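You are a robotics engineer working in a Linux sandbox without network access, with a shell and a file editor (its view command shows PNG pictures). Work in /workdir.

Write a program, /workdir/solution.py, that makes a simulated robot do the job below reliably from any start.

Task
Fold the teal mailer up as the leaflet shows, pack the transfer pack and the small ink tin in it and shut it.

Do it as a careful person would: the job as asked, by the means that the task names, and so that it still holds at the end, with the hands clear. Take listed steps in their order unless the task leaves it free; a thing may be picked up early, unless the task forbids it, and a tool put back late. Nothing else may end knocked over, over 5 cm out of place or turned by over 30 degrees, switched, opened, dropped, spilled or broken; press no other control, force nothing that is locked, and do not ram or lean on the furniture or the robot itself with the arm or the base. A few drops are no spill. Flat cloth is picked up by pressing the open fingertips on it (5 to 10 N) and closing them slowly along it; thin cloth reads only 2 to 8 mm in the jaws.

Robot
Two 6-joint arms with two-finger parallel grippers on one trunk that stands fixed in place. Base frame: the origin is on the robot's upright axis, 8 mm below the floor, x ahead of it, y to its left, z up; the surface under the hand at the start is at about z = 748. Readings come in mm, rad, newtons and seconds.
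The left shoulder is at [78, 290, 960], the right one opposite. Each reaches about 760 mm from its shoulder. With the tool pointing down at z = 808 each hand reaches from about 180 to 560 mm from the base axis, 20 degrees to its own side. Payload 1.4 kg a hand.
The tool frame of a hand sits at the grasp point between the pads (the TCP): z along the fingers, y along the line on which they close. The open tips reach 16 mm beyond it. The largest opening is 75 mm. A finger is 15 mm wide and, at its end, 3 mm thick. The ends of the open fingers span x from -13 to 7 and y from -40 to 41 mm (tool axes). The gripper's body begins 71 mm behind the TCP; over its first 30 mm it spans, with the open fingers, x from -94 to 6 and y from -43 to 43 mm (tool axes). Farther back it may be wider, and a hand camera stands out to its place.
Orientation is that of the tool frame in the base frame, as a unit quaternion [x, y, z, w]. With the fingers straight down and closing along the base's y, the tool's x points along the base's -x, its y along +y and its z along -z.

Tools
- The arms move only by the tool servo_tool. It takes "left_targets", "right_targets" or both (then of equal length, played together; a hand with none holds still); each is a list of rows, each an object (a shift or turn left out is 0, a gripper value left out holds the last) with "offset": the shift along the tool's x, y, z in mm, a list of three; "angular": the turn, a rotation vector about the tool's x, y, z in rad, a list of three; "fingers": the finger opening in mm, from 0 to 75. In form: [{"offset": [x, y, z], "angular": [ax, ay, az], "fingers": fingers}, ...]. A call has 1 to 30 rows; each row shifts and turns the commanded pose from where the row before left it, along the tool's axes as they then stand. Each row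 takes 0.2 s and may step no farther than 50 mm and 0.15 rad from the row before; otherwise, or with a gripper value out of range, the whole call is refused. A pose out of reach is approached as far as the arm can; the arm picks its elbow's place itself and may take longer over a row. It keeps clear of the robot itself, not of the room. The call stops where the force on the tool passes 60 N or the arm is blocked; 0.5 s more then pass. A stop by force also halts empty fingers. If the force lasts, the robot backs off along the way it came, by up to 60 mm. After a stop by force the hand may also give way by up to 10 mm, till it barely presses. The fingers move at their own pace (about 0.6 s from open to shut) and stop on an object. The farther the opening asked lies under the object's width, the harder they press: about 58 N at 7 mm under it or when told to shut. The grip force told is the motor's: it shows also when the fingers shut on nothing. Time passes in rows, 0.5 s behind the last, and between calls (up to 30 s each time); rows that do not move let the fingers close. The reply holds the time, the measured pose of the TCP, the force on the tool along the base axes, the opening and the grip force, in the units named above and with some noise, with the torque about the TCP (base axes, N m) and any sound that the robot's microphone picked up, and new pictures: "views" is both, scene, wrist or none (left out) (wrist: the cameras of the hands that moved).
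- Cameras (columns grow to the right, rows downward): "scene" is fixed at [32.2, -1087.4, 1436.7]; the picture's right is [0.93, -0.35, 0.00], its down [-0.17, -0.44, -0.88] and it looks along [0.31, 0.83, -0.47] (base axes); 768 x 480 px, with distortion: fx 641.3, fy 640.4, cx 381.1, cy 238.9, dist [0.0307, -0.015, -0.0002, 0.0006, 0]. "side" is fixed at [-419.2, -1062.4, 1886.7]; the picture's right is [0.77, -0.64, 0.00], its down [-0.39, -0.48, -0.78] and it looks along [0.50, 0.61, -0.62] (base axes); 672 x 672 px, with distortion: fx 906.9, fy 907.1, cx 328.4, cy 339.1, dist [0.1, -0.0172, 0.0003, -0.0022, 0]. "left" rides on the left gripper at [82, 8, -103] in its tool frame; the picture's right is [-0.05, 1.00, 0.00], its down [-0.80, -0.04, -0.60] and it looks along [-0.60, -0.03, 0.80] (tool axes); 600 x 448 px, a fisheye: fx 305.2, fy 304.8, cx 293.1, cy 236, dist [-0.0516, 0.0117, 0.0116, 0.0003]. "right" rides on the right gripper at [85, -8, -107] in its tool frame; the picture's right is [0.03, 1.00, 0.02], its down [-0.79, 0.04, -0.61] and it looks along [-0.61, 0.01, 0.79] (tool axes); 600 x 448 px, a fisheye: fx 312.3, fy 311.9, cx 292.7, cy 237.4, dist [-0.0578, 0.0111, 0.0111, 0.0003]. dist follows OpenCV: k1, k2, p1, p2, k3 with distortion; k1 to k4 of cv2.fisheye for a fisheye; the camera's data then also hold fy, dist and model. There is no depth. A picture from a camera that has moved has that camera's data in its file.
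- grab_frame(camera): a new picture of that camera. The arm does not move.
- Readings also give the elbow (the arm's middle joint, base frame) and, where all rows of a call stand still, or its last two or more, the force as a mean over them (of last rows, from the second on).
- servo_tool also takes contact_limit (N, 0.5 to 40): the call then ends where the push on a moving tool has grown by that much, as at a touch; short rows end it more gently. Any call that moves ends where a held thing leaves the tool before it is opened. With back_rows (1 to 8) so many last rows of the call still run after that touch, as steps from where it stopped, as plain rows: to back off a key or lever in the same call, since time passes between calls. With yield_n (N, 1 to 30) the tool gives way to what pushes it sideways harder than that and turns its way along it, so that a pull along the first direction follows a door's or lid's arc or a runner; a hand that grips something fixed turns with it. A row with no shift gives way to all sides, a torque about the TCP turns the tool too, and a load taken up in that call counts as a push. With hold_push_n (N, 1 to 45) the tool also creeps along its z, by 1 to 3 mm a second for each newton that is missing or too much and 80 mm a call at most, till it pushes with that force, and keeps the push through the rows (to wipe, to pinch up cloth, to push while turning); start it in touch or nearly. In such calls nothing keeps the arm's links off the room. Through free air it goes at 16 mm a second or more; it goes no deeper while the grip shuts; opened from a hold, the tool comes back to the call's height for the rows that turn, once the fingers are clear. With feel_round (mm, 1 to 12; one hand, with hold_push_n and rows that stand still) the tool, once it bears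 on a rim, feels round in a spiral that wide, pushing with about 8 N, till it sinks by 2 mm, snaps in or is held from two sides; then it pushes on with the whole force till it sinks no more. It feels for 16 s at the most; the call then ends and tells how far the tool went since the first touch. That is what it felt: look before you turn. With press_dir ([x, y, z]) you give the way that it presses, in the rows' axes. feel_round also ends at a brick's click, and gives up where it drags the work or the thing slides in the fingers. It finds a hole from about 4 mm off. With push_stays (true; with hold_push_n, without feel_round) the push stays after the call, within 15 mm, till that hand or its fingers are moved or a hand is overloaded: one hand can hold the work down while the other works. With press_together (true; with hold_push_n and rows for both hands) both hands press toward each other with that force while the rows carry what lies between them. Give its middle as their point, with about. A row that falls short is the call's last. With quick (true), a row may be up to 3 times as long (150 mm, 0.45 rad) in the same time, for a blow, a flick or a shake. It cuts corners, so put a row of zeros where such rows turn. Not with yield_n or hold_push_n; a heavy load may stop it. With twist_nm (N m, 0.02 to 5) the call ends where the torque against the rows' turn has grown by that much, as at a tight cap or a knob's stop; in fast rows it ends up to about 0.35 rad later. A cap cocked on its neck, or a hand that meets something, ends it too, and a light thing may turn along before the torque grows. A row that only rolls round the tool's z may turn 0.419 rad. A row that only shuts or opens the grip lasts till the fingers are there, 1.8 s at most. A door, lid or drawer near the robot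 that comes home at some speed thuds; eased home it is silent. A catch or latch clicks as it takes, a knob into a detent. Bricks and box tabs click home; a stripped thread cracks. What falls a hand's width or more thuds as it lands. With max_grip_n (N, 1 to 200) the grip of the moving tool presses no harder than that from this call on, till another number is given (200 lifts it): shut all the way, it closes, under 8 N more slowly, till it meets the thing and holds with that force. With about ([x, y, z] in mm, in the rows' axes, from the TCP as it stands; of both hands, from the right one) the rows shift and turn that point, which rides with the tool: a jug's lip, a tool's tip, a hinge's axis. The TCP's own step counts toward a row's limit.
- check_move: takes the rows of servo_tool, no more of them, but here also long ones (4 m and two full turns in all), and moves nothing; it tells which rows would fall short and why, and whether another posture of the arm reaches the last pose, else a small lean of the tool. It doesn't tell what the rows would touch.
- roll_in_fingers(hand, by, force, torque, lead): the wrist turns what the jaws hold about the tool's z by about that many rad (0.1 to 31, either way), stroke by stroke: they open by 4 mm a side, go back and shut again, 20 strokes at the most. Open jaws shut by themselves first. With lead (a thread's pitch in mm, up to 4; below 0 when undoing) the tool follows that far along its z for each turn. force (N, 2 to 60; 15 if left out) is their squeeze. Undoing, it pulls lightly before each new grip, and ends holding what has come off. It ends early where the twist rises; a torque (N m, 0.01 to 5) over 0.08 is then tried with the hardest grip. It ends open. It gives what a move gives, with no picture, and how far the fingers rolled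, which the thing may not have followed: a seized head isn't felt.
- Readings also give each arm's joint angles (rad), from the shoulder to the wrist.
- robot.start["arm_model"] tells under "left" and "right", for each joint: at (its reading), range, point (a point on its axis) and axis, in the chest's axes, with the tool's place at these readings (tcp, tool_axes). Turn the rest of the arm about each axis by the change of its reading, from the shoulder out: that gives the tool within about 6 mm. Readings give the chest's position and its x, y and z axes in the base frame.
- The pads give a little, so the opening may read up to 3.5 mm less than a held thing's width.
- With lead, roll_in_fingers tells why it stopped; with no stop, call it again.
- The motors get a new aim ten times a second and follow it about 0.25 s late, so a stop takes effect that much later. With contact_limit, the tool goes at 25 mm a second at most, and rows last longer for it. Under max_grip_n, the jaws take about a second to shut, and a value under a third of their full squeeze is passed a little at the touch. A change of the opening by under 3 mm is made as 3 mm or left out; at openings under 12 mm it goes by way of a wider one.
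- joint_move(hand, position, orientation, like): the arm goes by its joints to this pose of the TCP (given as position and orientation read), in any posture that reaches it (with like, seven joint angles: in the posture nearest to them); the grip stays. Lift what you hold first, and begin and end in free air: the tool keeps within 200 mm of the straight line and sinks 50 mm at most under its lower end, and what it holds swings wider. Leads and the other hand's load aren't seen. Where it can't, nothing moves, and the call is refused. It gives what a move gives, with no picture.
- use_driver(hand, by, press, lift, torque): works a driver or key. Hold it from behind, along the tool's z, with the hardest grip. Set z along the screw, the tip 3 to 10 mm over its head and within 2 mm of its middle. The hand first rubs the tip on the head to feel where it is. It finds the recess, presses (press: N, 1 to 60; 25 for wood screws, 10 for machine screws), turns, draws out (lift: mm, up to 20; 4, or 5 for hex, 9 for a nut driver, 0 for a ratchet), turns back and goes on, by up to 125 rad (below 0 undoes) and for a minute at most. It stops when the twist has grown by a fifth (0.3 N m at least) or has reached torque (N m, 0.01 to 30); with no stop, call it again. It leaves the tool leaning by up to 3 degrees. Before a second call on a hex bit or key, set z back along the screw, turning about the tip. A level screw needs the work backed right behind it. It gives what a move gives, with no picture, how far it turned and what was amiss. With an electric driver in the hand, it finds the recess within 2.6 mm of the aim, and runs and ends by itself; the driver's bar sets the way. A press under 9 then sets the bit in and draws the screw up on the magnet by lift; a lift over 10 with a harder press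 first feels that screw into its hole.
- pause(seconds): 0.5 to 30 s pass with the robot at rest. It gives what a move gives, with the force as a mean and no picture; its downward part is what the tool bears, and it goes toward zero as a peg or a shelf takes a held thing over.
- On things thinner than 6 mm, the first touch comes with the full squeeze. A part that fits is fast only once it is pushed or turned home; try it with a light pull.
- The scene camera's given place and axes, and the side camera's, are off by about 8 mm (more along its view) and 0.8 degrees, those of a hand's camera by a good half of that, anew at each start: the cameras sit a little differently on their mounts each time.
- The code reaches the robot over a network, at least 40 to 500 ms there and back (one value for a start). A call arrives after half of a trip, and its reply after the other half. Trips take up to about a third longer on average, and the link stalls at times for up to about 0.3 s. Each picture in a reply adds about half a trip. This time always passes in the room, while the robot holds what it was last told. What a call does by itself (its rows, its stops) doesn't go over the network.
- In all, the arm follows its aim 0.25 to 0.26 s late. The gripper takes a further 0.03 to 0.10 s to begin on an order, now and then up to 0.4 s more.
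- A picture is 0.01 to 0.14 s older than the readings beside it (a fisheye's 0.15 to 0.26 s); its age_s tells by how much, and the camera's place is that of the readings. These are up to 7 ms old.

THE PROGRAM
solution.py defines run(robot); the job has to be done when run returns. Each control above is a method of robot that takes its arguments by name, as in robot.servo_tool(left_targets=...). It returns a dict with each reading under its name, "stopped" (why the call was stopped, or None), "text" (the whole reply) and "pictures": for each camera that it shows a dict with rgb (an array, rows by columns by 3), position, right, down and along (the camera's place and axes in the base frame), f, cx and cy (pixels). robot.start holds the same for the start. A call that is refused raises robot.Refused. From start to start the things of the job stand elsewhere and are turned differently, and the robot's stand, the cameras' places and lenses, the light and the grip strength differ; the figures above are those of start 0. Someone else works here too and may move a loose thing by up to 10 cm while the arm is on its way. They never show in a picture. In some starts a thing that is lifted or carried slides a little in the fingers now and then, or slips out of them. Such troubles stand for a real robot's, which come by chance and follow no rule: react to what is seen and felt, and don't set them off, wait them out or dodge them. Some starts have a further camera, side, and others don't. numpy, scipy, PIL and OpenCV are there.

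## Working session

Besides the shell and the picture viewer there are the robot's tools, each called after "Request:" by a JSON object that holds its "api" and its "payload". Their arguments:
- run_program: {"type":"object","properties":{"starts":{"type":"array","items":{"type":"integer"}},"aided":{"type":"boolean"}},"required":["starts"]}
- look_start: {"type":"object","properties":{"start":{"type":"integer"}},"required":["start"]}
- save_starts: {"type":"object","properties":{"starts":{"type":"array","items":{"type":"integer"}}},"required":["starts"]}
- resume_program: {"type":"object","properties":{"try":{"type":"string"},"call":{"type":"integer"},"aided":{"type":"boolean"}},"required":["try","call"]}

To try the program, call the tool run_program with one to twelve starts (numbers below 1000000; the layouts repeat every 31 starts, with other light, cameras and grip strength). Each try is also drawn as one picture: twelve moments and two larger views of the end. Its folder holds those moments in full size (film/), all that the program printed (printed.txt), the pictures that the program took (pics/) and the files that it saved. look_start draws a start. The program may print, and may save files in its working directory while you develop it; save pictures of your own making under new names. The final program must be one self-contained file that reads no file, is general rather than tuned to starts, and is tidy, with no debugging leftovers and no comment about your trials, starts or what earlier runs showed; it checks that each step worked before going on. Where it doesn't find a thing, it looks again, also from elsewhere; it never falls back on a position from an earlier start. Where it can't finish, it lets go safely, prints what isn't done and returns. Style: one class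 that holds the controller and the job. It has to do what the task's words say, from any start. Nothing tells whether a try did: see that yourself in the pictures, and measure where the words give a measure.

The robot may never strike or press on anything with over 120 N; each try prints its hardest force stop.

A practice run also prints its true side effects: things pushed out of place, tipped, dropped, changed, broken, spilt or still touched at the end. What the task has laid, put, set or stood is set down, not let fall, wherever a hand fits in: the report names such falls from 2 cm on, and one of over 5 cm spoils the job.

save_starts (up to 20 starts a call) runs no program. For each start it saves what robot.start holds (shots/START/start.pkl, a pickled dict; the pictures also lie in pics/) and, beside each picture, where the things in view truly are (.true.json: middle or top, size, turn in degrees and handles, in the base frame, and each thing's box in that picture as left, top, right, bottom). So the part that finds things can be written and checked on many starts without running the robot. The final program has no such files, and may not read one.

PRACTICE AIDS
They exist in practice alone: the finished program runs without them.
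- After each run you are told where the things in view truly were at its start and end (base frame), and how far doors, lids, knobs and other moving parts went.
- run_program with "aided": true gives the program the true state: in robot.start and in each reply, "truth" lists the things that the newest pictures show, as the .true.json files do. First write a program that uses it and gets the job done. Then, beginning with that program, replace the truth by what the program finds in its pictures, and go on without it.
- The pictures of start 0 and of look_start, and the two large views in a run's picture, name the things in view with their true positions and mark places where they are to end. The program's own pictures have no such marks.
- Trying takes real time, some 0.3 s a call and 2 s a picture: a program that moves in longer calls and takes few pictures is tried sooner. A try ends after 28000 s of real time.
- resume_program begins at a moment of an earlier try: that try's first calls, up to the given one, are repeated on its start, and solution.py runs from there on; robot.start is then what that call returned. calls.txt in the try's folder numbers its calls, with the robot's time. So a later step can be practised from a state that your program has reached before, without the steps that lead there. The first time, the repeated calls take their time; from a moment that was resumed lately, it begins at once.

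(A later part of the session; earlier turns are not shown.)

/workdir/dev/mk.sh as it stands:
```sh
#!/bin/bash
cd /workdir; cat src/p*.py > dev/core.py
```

View /workdir/v/m.png

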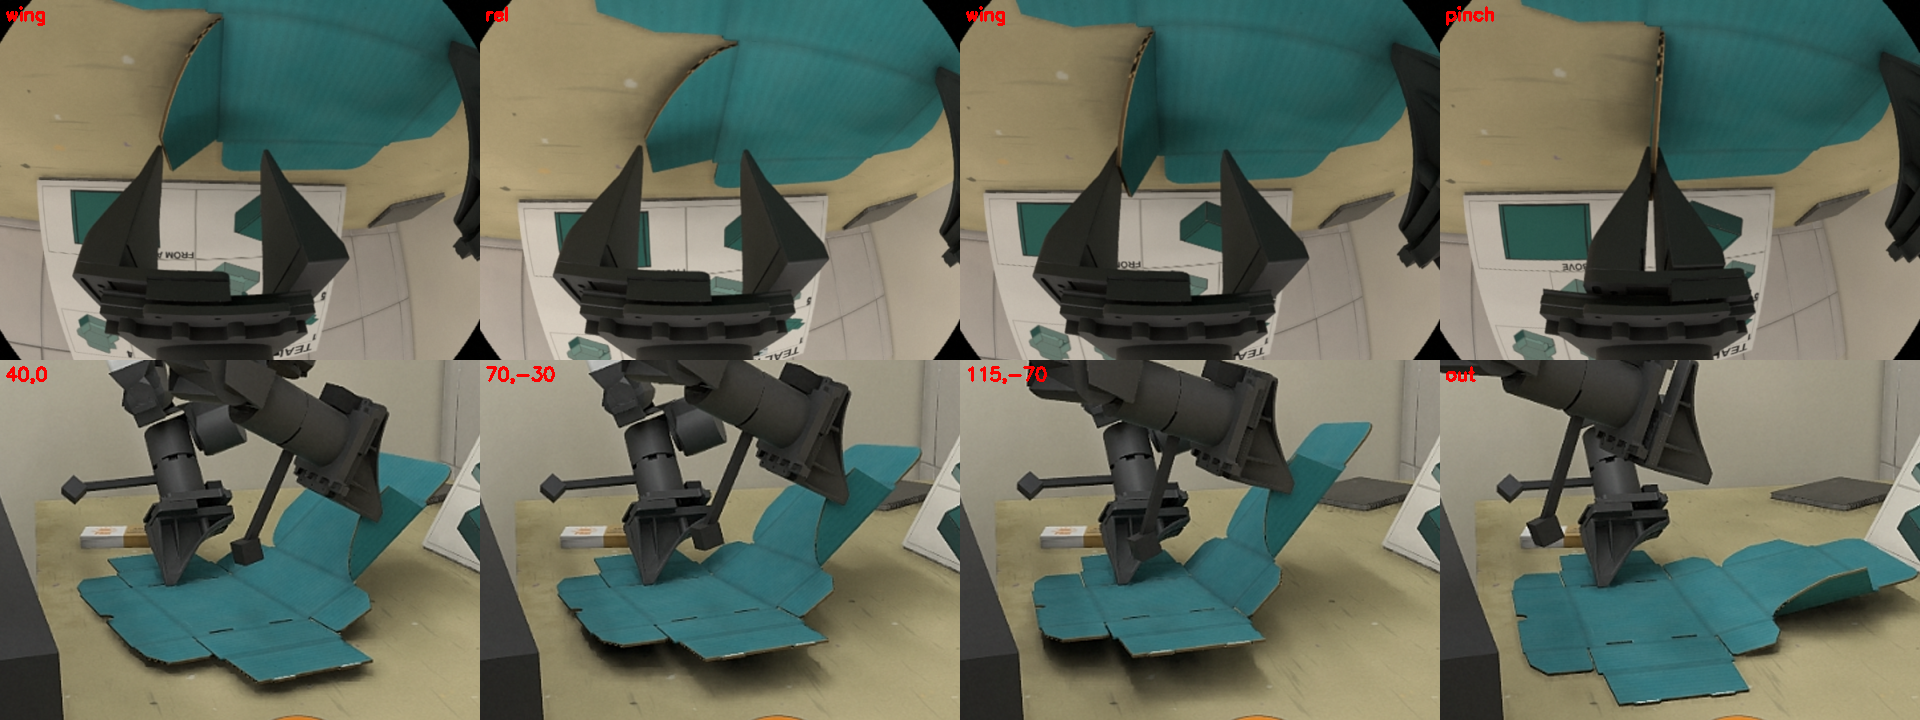

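```bash
cd /workdir && wc -l src/* dev/* && cat src/p1_geometry.py
```

```text
    255 src/p1_geometry.py
    182 src/p2_vision.py
    122 src/p3_motion.py
     89 src/p4_seeing.py
     20 src/p5_placing.py
      0 dev/__pycache__
     29 dev/base.py
     11 dev/c1.py
     27 dev/c2.py
     28 dev/c3.py
     16 dev/c4.py
     28 dev/c5.py
     31 dev/cam.py
    668 dev/core.py
     50 dev/dry.py
     49 dev/exp.py
     61 dev/fit0.py
     52 dev/kin.py
     54 dev/lab.py
     19 dev/m1.py
      2 dev/mk.sh
      9 dev/r1.py
      9 dev/r2.py
     12 dev/r3.py
     16 dev/r4.py
     12 dev/tools_summary.py
     13 dev/x_pry.py
   1864 totalwc: dev/__pycache__: Is a directory
```

```bash
cd /workdir && cat src/p3_motion.py && cat dev/lab.py && cat solution.py && cat L
```

```text
# ------------------------------------------------------------------ the job

Stance = namedtuple("Stance", "pose opening push")    # the fingertips' pose, the gap between them, their force
SIDE = {"left": -1, "right": 1}
OTHER = {"left": "right", "right": "left"}
TABLE_Z, TABLE_Z_SPREAD = 742.0, 8.0
FRONT = flat_pose(0, 0, 0, -90)                       # the base frame, turned like the mailer at work


class MailerJob:
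    """Drives both arms and does the job. A step that goes wrong raises RuntimeError."""

    def __init__(self, robot):
        self.robot = robot
        self.reply = robot.start
        self.chain = {hand: arm_chain(robot.start, hand) for hand in HANDS}
        self.errors = {hand: ERROR_MEAN.copy() for hand in HANDS}
        self.mount = {hand: inv(self.read_pose(hand)) @ camera_pose(robot.start["pictures"][hand]) for hand in HANDS}
        self.command, self.aimed, self.lag, self.goal = {}, {}, {}, {}
        for hand in HANDS:
            self.take_over(hand)
        self.sightings, self.placements, self.fixed = [], [], {}
        self.floor = None
        self.angles = dict.fromkeys(PANELS, 0.0)

    # ---------------------------------------------------------- moving

    def read_pose(self, hand):
        turn = Rotation.from_quat(self.reply[f"{hand}_orientation"]).as_matrix()
        return pose(turn, self.reply[f"{hand}_position"]) @ TIP

    def joints(self, hand):
        return inverse(self.chain[hand], self.read_pose(hand), np.array(self.reply[f"{hand}_joint angles"])[JOINTS])[0]

    def tip(self, hand):
        return true_tip(self.chain[hand], self.errors[hand], self.joints(hand))

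    def width(self, hand):
        return self.reply[f"{hand}_gripper_width"]

    def take_over(self, hand):
        """Goes on from where the arm has got to."""
        self.command[hand], self.aimed[hand], self.lag[hand] = self.read_pose(hand), self.joints(hand), np.zeros(6)
        self.goal[hand] = Stance(self.tip(hand), self.width(hand), np.zeros(3))

    def stance(self, hand, point, tool, opening=0, finger=0, push=(0, 0, 0), frame=None):
        """A stance given for the right hand in the mailer's frame; the left hand gets its mirror image.

        With finger (1 or -1, along the tool's y) the point is that finger's tip, else the middle.
        """
        mirror = (self.floor if frame is None else frame) @ np.diag([SIDE[hand], 1, 1, 1])
        local = pose(tool, point) @ shift(y=-finger * opening / 2)
        return Stance(mirror @ local @ np.diag([1, SIDE[hand], 1, 1]), opening, mirror[:3, :3] @ push)

    def solve(self, hand, target, q):
        """The motor angles near q that truly put the fingertips at a pose; None if it is out of reach."""
        chain, errors = self.chain[hand], self.errors[hand]
        links, miss = inverse(chain, inv(twist(errors[10:16])) @ target, q + joint_error(chain, errors, q))
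        q = links - joint_error(chain, errors, links - joint_error(chain, errors, links))
        within = (q > chain["range"][:, 0] + 0.03).all() and (q < chain["range"][:, 1] - 0.03).all()
        return q if miss < 1 and within else None

    def plan(self, hand, stances):
        """The servo rows for a run of stances, allowing for the joints' friction and softness."""
        chain, q, lag, command = self.chain[hand], self.aimed[hand], self.lag[hand], self.command[hand]
        (_, opening, push), rows = self.goal[hand], []
        for stance, following in zip(stances, stances[1:] + stances[-1:]):
            before, q = q, self.solve(hand, stance.pose, q)
            if q is None:
                raise RuntimeError(f"the {hand} hand can't reach {stance.pose[:3, 3].round()}")
            tip, points, axes = forward(chain, q)
            give = np.cross(axes, tip[:3, 3] - points) / STIFFNESS[:, None]
            lag = np.clip(lag + 2 * (q - before) + 0.5 * give @ (stance.push - push), -FRICTION_LAG, FRICTION_LAG)
            last, command, push = command, forward(chain, q + lag + give @ stance.push)[0], stance.push
            step = TIP @ inv(last) @ command @ inv(TIP)
            rows.append({"offset": step[:3, 3].tolist(), "angular": rotvec(step).tolist()})
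            change = abs(stance.opening - opening)
            if change >= 4 or (change > 0.5 and following.opening == stance.opening):
                opening = rows[-1]["fingers"] = float(np.clip(stance.opening, 0, 75))
        return rows, (q, lag, command, stances[-1])

    def move(self, paths, step=35, **options):
        """Takes one or both hands through their stances, together and on straight lines."""
        dense = {hand: [self.goal[hand]] for hand in paths}
        for k in range(max(map(len, paths.values()))):
            legs = {hand: (dense[hand][-1], path[min(k, len(path) - 1)]) for hand, path in paths.items()}
            count = 1 + int(max(max(np.linalg.norm((b.pose - a.pose)[:3, 3]) / step, np.linalg.norm(b.push - a.push) / 3,
                                    np.linalg.norm(rotvec(inv(a.pose) @ b.pose)) / 0.11,
                                    abs(b.opening - a.opening) / min(step, 20)) for a, b in legs.values()))
            for hand, (a, b) in legs.items():
                dense[hand] += [Stance(blend(a.pose, b.pose, s), a.opening + s * (b.opening - a.opening),
                                       a.push + s * (b.push - a.push)) for s in np.arange(1, count) / count] + [b]
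        plans = {hand: self.plan(hand, stances[1:]) for hand, stances in dense.items()}
        for hand, (rows, state) in plans.items():
            self.aimed[hand], self.lag[hand], self.command[hand], self.goal[hand] = state
        for k in range(0, len(rows), 30):
            targets = {f"{hand}_targets": plan[0][k:k + 30] for hand, plan in plans.items()}
            self.reply = self.robot.servo_tool(**targets, **options)
            trouble = self.reply["stopped"] or [f"{key}: {why}" for key, why in self.reply.items() if "out of reach" in key]
            if trouble:
                for hand in paths:
                    self.take_over(hand)
                raise RuntimeError(f"a move was cut short ({trouble})")

    def go(self, hand, *stances, **options):
        self.move({hand: stances}, **options)

    def jump(self, hand, stance):
        """Goes to a stance in free air by the joints, which also makes the commanded pose known exactly."""
        q = self.solve(hand, stance.pose, self.aimed[hand])
        command = forward(self.chain[hand], q)[0]
        self.reply = self.robot.joint_move(hand=hand, position=(command @ inv(TIP))[:3, 3].tolist(),
                                           orientation=Rotation.from_matrix(command[:3, :3]).as_quat().tolist())
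        self.aimed[hand], self.lag[hand], self.command[hand] = q, np.zeros(6), command
        self.goal[hand] = stance._replace(opening=self.goal[hand].opening)

    def lookout(self, hand, turn=25):
        """High over the table, looking ahead and by so many degrees toward the other hand."""
        point = np.array([300, 60, 1000]) + 260 * heading(90 + turn)
        return self.stance(hand, point, aim(turn - 90, 12, turn - 90), frame=FRONT)
import os,pickle,time,glob,traceback
os.system('/workdir/dev/mk.sh')
from core import *
np.set_printoptions(suppress=True,linewidth=200,precision=1)
NAMES={'back':'back wall','front':'front wall','lid':'lid','tuck':'tuck flap'}; SH={'back':'B','front':'F','lid':'lid','tuck':'tuck'}
for sd in HANDS:
    for n,t,k in(('back ear','back ear','be'),('front ear','front ear','fe'),('outer','outer wall','o'),('top','wall top','t'),('inner','inner wall','i'),('wing','lid wing','w')):
        NAMES[f'{sd} {n}']=f'{sd} {t}'; SH[f'{sd} {n}']=sd[0].upper()+k
class Spy:
    def __init__(s,robot,lab): s._r=robot; s.lab=lab; s.start=robot.start; s.Refused=robot.Refused
    def __getattr__(s,n):
        f=getattr(s._r,n)
        def g(**k):
            s.lab.calls+=1; r=f(**k)
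            if 'truth' in r and r.get('pictures'): s.lab.truth.update({t['name']:t for t in r['truth']})
            for key in r:
                if 'sound' in key or 'heard' in key: s.lab.log('   SOUND',key,r[key])
            return r
        return g
class Lab(MailerJob):
    def __init__(s,robot,resume=None):
        s.logf=open('log.txt','w'); s.shots=[]; s.calls=0; s.truth={}; s.t0=time.time()
        if resume:
            s.__dict__.update(pickle.load(open(glob.glob(f'/workdir/runs/{resume}.pkl')[0],'rb'))); s.robot=Spy(robot,s)
            s.goal={h:g._replace(push=g.push*np.ones(3)) for h,g in s.goal.items()}
        else: super().__init__(Spy(robot,s))
    def log(s,*a): print(*a,file=s.logf,flush=True)
    def save(s,name):
        pickle.dump({k:v for k,v in s.__dict__.items() if k not in('robot','logf','shots','t0')},open(name+'.pkl','wb')); s.log('SAVED',name,'call',s.calls,'clock',s.reply['clock'],'real',round(time.time()-s.t0))
    def own(s,h): return apply(inv(s.floor),s.tip(h)[:3,3])*[SIDE[h],1,1]
    def true_floor(s):
        m=s.truth['teal mailer']; return flat_pose(*m['centre'],m['yaw'])
    def anchor(s): s.world=s.floor@inv(s.true_floor())
    def cheat(s):
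        z=s.floor[2,3]; s.floor=s.world@s.true_floor(); s.floor[2,3]=z
        s.angles.update({k:s.truth['teal mailer '+n]['now'] for k,n in NAMES.items() if 'teal mailer '+n in s.truth})
    def shot(s,im,tag):
        im=cv2.resize(im,(480,360),interpolation=cv2.INTER_AREA); cv2.putText(im,tag,(5,20),0,.6,(0,0,255),2); s.shots.append(im)
        S=s.shots+[s.shots[0]*0]*(-len(s.shots)%4); cv2.imwrite('m.png',np.vstack([np.hstack(S[i:i+4]) for i in range(0,len(S),4)]))
    def peek(s,tag,cams=('scene',),show=True):
        T={}
        for c in cams:
            r=s.robot.grab_frame(camera=c); T.update({t['name']:t for t in r.get('truth',[])}); p=r['pictures'][c]; im=p['rgb'][...,::-1]
            if c in('scene','side'):
                u=project(p,apply(s.floor,[0,30,80]),camera_pose(p)); w=520*p['f']/np.linalg.norm(s.floor[:3,3]-p['position'])
                im=cv2.warpAffine(im,np.array([[w/480,0,u[0]-w/2],[0,w/480,u[1]-w*3/8]]),(480,360),flags=cv2.INTER_CUBIC|cv2.WARP_INVERSE_MAP)
            if show: s.shot(im,tag)
        a=' '.join(f"{SH[k]}={T['teal mailer '+n]['now']:.0f}" for k,n in NAMES.items() if 'teal mailer '+n in T and abs(T['teal mailer '+n]['now'])>.6)
        m=T.get('teal mailer'); mm=''
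        if m and hasattr(s,'world'):
            d=inv(s.floor)@s.world@s.true_floor(); mm=f"box{d[:3,3].round().astype(int)} yaw{yaw_of(d):.0f} tilt{m['tilt']}"
        s.log(tag,'|',a,'|',mm,*[f"{h[0]}{s.own(h).round().astype(int)} e{(s.floor[:3,:3].T@(s.tip(h)-s.goal[h].pose)[:3,3]*[SIDE[h],1,1]).round().astype(int)} w{s.width(h):.0f}" for h in HANDS if s.own(h)[2]<280])
def on(name,p,**a):
    A=dict.fromkeys(PANELS,0.); A.update({k.replace('_',' '):v for k,v in a.items()}); return apply(panel_poses(np.eye(4),A)[name],p)
import sys; sys.path.insert(0,'/workdir/dev')
from lab import *
def run(robot):
    s=Lab(robot,'012*/cal'); S=s.stance; W,Hd='right','left'
    tl=lambda lo,lc:rot([0,lo*DEG,0])@aim(-90,lc,-90)
    hold=lambda z,pr=0:S(Hd,(60,112,z),aim(-100,25,-90),push=(0,0,-pr))
    t=tl(6,24); dz=6*np.sin(24*DEG)+.3-1.5
    E=lambda:s.floor[:3,:3].T@(s.tip(W)-s.goal[W].pose)[:3,3]
    def F(d,z,a=0,f=0,fv=0,op=60): return S(W,on('right wing',(146.5+d,195,0),right_wing=a)+(z+dz)*UP,t,op,-1,(-f,0,-fv))
    s.move({Hd:[hold(40)],W:[F(4,30)]}); s.go(Hd,hold(3),hold(3,16),step=10)
    for k in range(2):
        s.go(W,F(4,20),F(4,3),F(4,0,0,0,2.5),step=10)
        s.go(W,F(0,0,0,7,2),F(0,0,0,7,1),F(0,0,0,7,.5),step=1.5)
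        s.go(W,F(0,0,12,7),F(0,0,25,7),F(-3,0,40,5),F(-8,0,55,2),F(-14,0,80),step=14); s.peek('wing',(W,))
        if k==0: s.go(W,F(-8,0,50),F(8,0,30)); s.peek('rel',(W,))
    if not hasattr(s,'dry') and s.truth['teal mailer right lid wing']['now']<30: return
    s.go(W,F(-20,0,80,op=6),F(-20,0,80,op=0),F(-20,0,80,op=0),step=10); s.peek('pinch',(W,))
    h2=lambda z,pr=0:S(Hd,(80,-20,z),aim(-90,35,0),push=(0,0,-pr))
    s.go(Hd,hold(3),hold(25),h2(25),h2(3),h2(3,16),step=20); s.save('p')
    g=s.goal[W]; p0=apply(inv(s.floor),g.pose[:3,3])
    def G(b,l): return S(W,on('lid',p0,back=b,lid=l),rot([(b+l)*DEG,0,0])@t)
    for b,l in[(20,0),(40,0),(55,-15),(70,-30),(85,-45),(100,-55),(115,-70)]:
        s.go(W,G(b,l),step=10); s.peek(f'{b},{l}',show=b in(40,70,115))
    g=s.goal[W]._replace(opening=40); s.go(W,g,g._replace(pose=g.pose@shift(z=-70))); s.peek('out'); s.save('a')
#!/bin/bash
for d in $(ls -d /workdir/runs/* | sort | tail -${1:-1}); do echo $d; sed 's/ tilt0//; s/ w0//g' $d/log.txt; tail -5 $d/printed.txt; cp $d/m.png /workdir/v/m.png 2>/dev/null; done
```

```bash
cd /workdir && cat src/p1_geometry.py
```

```text
"""Folds the teal mailer up, packs the transfer pack and the ink tin, and shuts it.

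Lengths are in mm, forces in N. The mailer's frame has its origin in the middle
of the floor panel: x along the width, y toward the lid, z up.
"""
from collections import namedtuple

import cv2
import numpy as np
from scipy.optimize import least_squares
from scipy.spatial.transform import Rotation

DEG = np.pi / 180
HANDS = ("left", "right")
UP = np.array([0.0, 0.0, 1.0])


# ------------------------------------------------------------------ poses

def rot(v):
    """Rotation matrix of a rotation vector."""
    v = np.asarray(v, float)
    a = np.sqrt(v @ v)
    if a < 1e-12:
        return np.eye(3)
    x, y, z = v / a
    k = np.array([[0, -z, y], [z, 0, -x], [-y, x, 0]])
    return np.eye(3) + np.sin(a) * k + (1 - np.cos(a)) * k @ k


def rotvec(r):
    v = np.array([r[2, 1] - r[1, 2], r[0, 2] - r[2, 0], r[1, 0] - r[0, 1]]) / 2
    s, c = np.sqrt(v @ v), (r[0, 0] + r[1, 1] + r[2, 2] - 1) / 2
    if s < 1e-3 and c < 0:
        return Rotation.from_matrix(r[:3, :3]).as_rotvec()
    return v * (np.arctan2(s, c) / s if s > 1e-12 else 1)


def pose(r=None, p=(0, 0, 0)):
    t = np.eye(4)
    if r is not None:
        t[:3, :3] = r
    t[:3, 3] = p
    return t


def shift(x=0, y=0, z=0):
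    return pose(None, (x, y, z))


def twist(x):
    return pose(rot(x[:3]), x[3:6])


def flat_pose(x, y, z, yaw):
    return pose(rot([0, 0, yaw * DEG]), (x, y, z))


def yaw_of(t):
    return np.arctan2(t[1, 0], t[0, 0]) / DEG


def inv(t):
    return pose(t[:3, :3].T, -t[:3, :3].T @ t[:3, 3])


def apply(t, p):
    return np.asarray(p, float) @ t[:3, :3].T + t[:3, 3]


def unit(v):
    v = np.asarray(v, float)
    return v / np.maximum(np.linalg.norm(v, axis=-1, keepdims=True), 1e-12)


def wrap(degrees):
    return (degrees + 180) % 360 - 180


def heading(degrees):
    return np.array([np.cos(degrees * DEG), np.sin(degrees * DEG), 0.0])


def apart(a, b):
    """How far two places of the mailer differ, at about its side walls."""
    return np.linalg.norm((a - b)[:2, 3]) + 100 * DEG * abs(wrap(yaw_of(a) - yaw_of(b)))


def blend(a, b, s):
    turn = rot(s * rotvec(a[:3, :3].T @ b[:3, :3]))
    return pose(a[:3, :3] @ turn, a[:3, 3] + s * (b[:3, 3] - a[:3, 3]))


def aim(camera_side, lean=0, lean_to=0):
    """Tool axes: fingers down, the camera toward one heading, the wrist leant toward another."""
    x = heading(camera_side)
    return rot(lean * DEG * heading(lean_to + 90)) @ np.array([x, np.cross(-UP, x), -UP]).T


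# ------------------------------------------------------------------ the arms

JOINTS = [0, 1, 3, 4, 5, 6]
TIP = shift(z=16)                                   # from the TCP to the fingers' ends
STIFFNESS = np.array([80, 80, 80, 17, 17, 14]) * 1e3  # N mm per rad
FRICTION_LAG = np.array([0.003, 0.012, 0.006, 0.004, 0.006, 0.006])
LINK_MASS = np.array([1.4, 1.0, 0.47, 0.4, 0.6])
# An arm's errors: joint offsets (6), sag per N m (4), its mount (6), its camera's mount (6).
ERROR_MEAN = np.r_[np.zeros(6), np.array([0.08, 0.1, 0.65, 0.8]) * DEG, np.zeros(12)]
ERROR_SPREAD = np.r_[[2 * DEG] * 6, np.array([0.07, 0.1, 0.2, 0.4]) * DEG,
                     np.array([0.4, 0.5, 0.01]) * DEG, [10.0, 8.0, 6.0], [0.3 * DEG] * 3, [2.5, 2.5, 5.0]]


def arm_chain(start, hand):
    m, chest = start["arm_model"][hand], np.array(start["chest position"])
    u, _, vt = np.linalg.svd(np.array(m["tool_axes"]).T)
    return {"at": np.array(m["at"])[JOINTS], "range": np.array(m["range"])[JOINTS],
            "point": np.array(m["point"])[JOINTS] + chest, "axis": unit(np.array(m["axis"])[JOINTS]),
            "tip": pose(u @ vt, np.array(m["tcp"]) + chest) @ TIP}


def forward(chain, q):
    """Pose of the fingertips, with a point on and the direction of each joint's axis."""
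    r, p, points, axes = np.eye(3), np.zeros(3), [], []
    for axis, point, angle in zip(chain["axis"], chain["point"], q - chain["at"]):
        points.append(r @ point + p)
        axes.append(r @ axis)
        turn = rot(axis * angle)
        p, r = p + r @ (point - turn @ point), r @ turn
    return pose(r, p) @ chain["tip"], np.array(points), np.array(axes)


def inverse(chain, goal, q, steps=25):
    """Joint angles near q for a fingertip pose, and by how much they miss it."""
    q = np.array(q, float)
    for _ in range(steps):
        t, points, axes = forward(chain, q)
        e = np.r_[goal[:3, 3] - t[:3, 3], 200 * rotvec(goal[:3, :3] @ t[:3, :3].T)]
        if e @ e < 2e-3:
            break
        j = np.r_[np.cross(axes, t[:3, 3] - points).T, 200 * axes.T]
        d = np.linalg.solve(j.T @ j + 10 * np.eye(6), j.T @ e)
        q += d * min(1, 0.5 / max(np.abs(d).max(), 1e-9))
        q[2] = max(q[2], 0.55)
    return q, np.sqrt(e @ e)


def joint_error(chain, errors, q):
    """How far the links stand from the motors' readings: offsets, and sag under their weight."""
    t, p, a = forward(chain, q)
    centres = np.array([(p[1] + p[2]) / 2, (p[2] + p[3]) / 2, (p[3] + p[4]) / 2, p[5], apply(t, [-44, 0, -116])])
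    torque = [9.81e-3 * (LINK_MASS[j - 1:] @ (centres[j - 1:] - p[j])) @ [a[j][1], -a[j][0], 0] for j in range(1, 5)]
    return errors[:6] + np.r_[0, errors[6:10] * torque, 0]


def true_tip(chain, errors, q):
    return twist(errors[10:16]) @ forward(chain, q + joint_error(chain, errors, q))[0]


def finger_hull(side, opening):
    """Corners of one finger in the fingertips' frame."""
    corners = [(7, 0, 0), (-7, 0, 0), (7, 4, 0), (-7, 4, 0), (10, 0, -82), (-60, 0, -82), (-50, 0, -58),
               (10, 22, -62), (10, 22, -82), (-60, 22, -82)]
    return np.array([(x, side * (y + opening / 2), z) for x, y, z in corners], float)


def arm_balls(chain, q):
    """Balls (x, y, z, radius) that cover an arm from the elbow to the root of the fingers."""
    t, p, a = forward(chain, q)
    body = [(x, y, -96, 24) for x in (-10, -44, -78) for y in (-28, 28)]
    body += [(-44, 0, -130, 33), (-44, 0, -165, 33), (-44, 0, -195, 35), (15, 0, -130, 12), (50, 0, -130, 12)]
    body = np.array(body + [(93, 0, -130, 24)], float)
    links = [(*(p[3] + s * (p[2] - p[3])), 40) for s in np.linspace(0, 1, 7)] + [(*p[4], 42)]
    return np.r_[links, np.c_[apply(t, body[:, :3]), body[:, 3]]]


# ------------------------------------------------------------------ the mailer

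HALF_CARD = 1.5
FLOOR_X, FLOOR_Y = 103.2, 61.4
WALL, EAR_X, WING_X, LID = 63.0, 99.8, 92.0, 119.7


def die_line():
    """The blank's panels: name -> (parent, point on the crease, crease direction, outline)."""
    def both(half):
        return half + [(-x, y) for x, y in half[::-1]]

    panels = {
        "floor": (None, (0, 0), (1, 0), both([(103.2, -61.4), (103.2, 61.4)])),
        "front": ("floor", (0, -61.4), (-1, 0), both([(99.8, -124.4), (99.8, -61.4)])),
        "back": ("floor", (0, 61.4), (1, 0), both([(99.8, 61.4), (99.8, 124.5)])),
        "lid": ("back", (0, 124.5), (1, 0), both([(92, 124.5), (92, 244.2)])),
        "tuck": ("lid", (0, 244.2), (1, 0), both([(88.5, 244.2), (88.5, 284), (84, 296), (72, 301)])),
    }
    ear = [(99.8, 64.5), (153, 64.5), (157, 68), (157, 106.5), (131, 120), (99.8, 122.5)]
    beside = {
        "outer": ("floor", 103.2, [(103.2, -61.4), (166.2, -61.4), (166.2, 61.4), (103.2, 61.4)]),
        "top": ("outer", 166.2, [(166.2, -58), (172.9, -58), (172.9, 58), (166.2, 58)]),
        "inner": ("top", 172.9, [(172.9, -58), (234, -55), (234, 55), (172.9, 58)]),
        "front ear": ("front", 99.8, [(x, -y) for x, y in ear[::-1]]),
        "back ear": ("back", 99.8, ear),
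        "wing": ("lid", 92, [(92, 128), (105, 132), (118, 141.5), (132, 157), (146.5, 178), (146.5, 220), (92, 238)]),
    }
    for side, s in (("left", -1), ("right", 1)):
        for name, (parent, crease, outline) in beside.items():
            parent = f"{side} {parent}" if parent in beside else parent
            panels[f"{side} {name}"] = (parent, (s * crease, 0), (0, -s), [(s * x, y) for x, y in outline[::s]])
    return {name: (parent, np.array([*point, 0.0]), np.array([*axis, 0.0]), np.array(outline, float))
            for name, (parent, point, axis, outline) in panels.items()}


PANELS = die_line()


def panel_poses(floor, angles):
    """For each panel, the pose that takes it from the flat blank to where it stands."""
    poses = {"floor": floor}
    for name, (parent, point, axis, _) in PANELS.items():
        if parent:
            r = rot(axis * angles[name] * DEG)
            poses[name] = poses[parent] @ pose(r, point - r @ point)
    return poses


def edge_samples(step=5.0):
    """Points along all panels' edges, in the flat blank: panel number, point, outward direction."""
    rows = []
    for k, (_, _, _, outline) in enumerate(PANELS.values()):
        for a, b in zip(outline, np.roll(outline, -1, 0)):
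            length, t = np.linalg.norm(b - a), unit(b - a)
            if length > 10:
                rows += [(k, *(a + t * s), 0, t[1], -t[0], 0) for s in np.linspace(3, length - 3, int(length / step))]
    rows = np.array(rows)
    notch = (np.abs(rows[:, 1]) < 13) & (rows[:, 2] < -120)
    tab = (np.abs(rows[:, 1]) > 233) & (np.abs(np.abs(rows[:, 2]) - 31.5) < 12)
    rows = rows[~notch & ~tab]
    return rows[:, 0].astype(int), rows[:, 1:4], rows[:, 4:7]


EDGE_PANEL, EDGE_POINT, EDGE_OUT = edge_samples()


def card_depth(poses, eye, points):
    """Where the rays from the eye through the points first meet card, as a share of the way."""
    depth = np.full(len(points), np.inf)
    for name, t in poses.items():
        outline = PANELS[name][3]
        o, d = apply(inv(t), eye), (points - eye) @ t[:3, :3]
        s = (np.sign(o[2]) * HALF_CARD - o[2]) / np.where(np.abs(d[:, 2]) < 1e-6, 1e-6, d[:, 2])
        hit = o[:2] + s[:, None] * d[:, :2]
        along = np.roll(outline, -1, 0) - outline
        out = np.c_[along[:, 1], -along[:, 0]]
        inside = (hit @ out.T <= (outline * out).sum(1)).all(1) & (s > 0)
        depth = np.where(inside, np.minimum(depth, s), depth)
    return depth
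```

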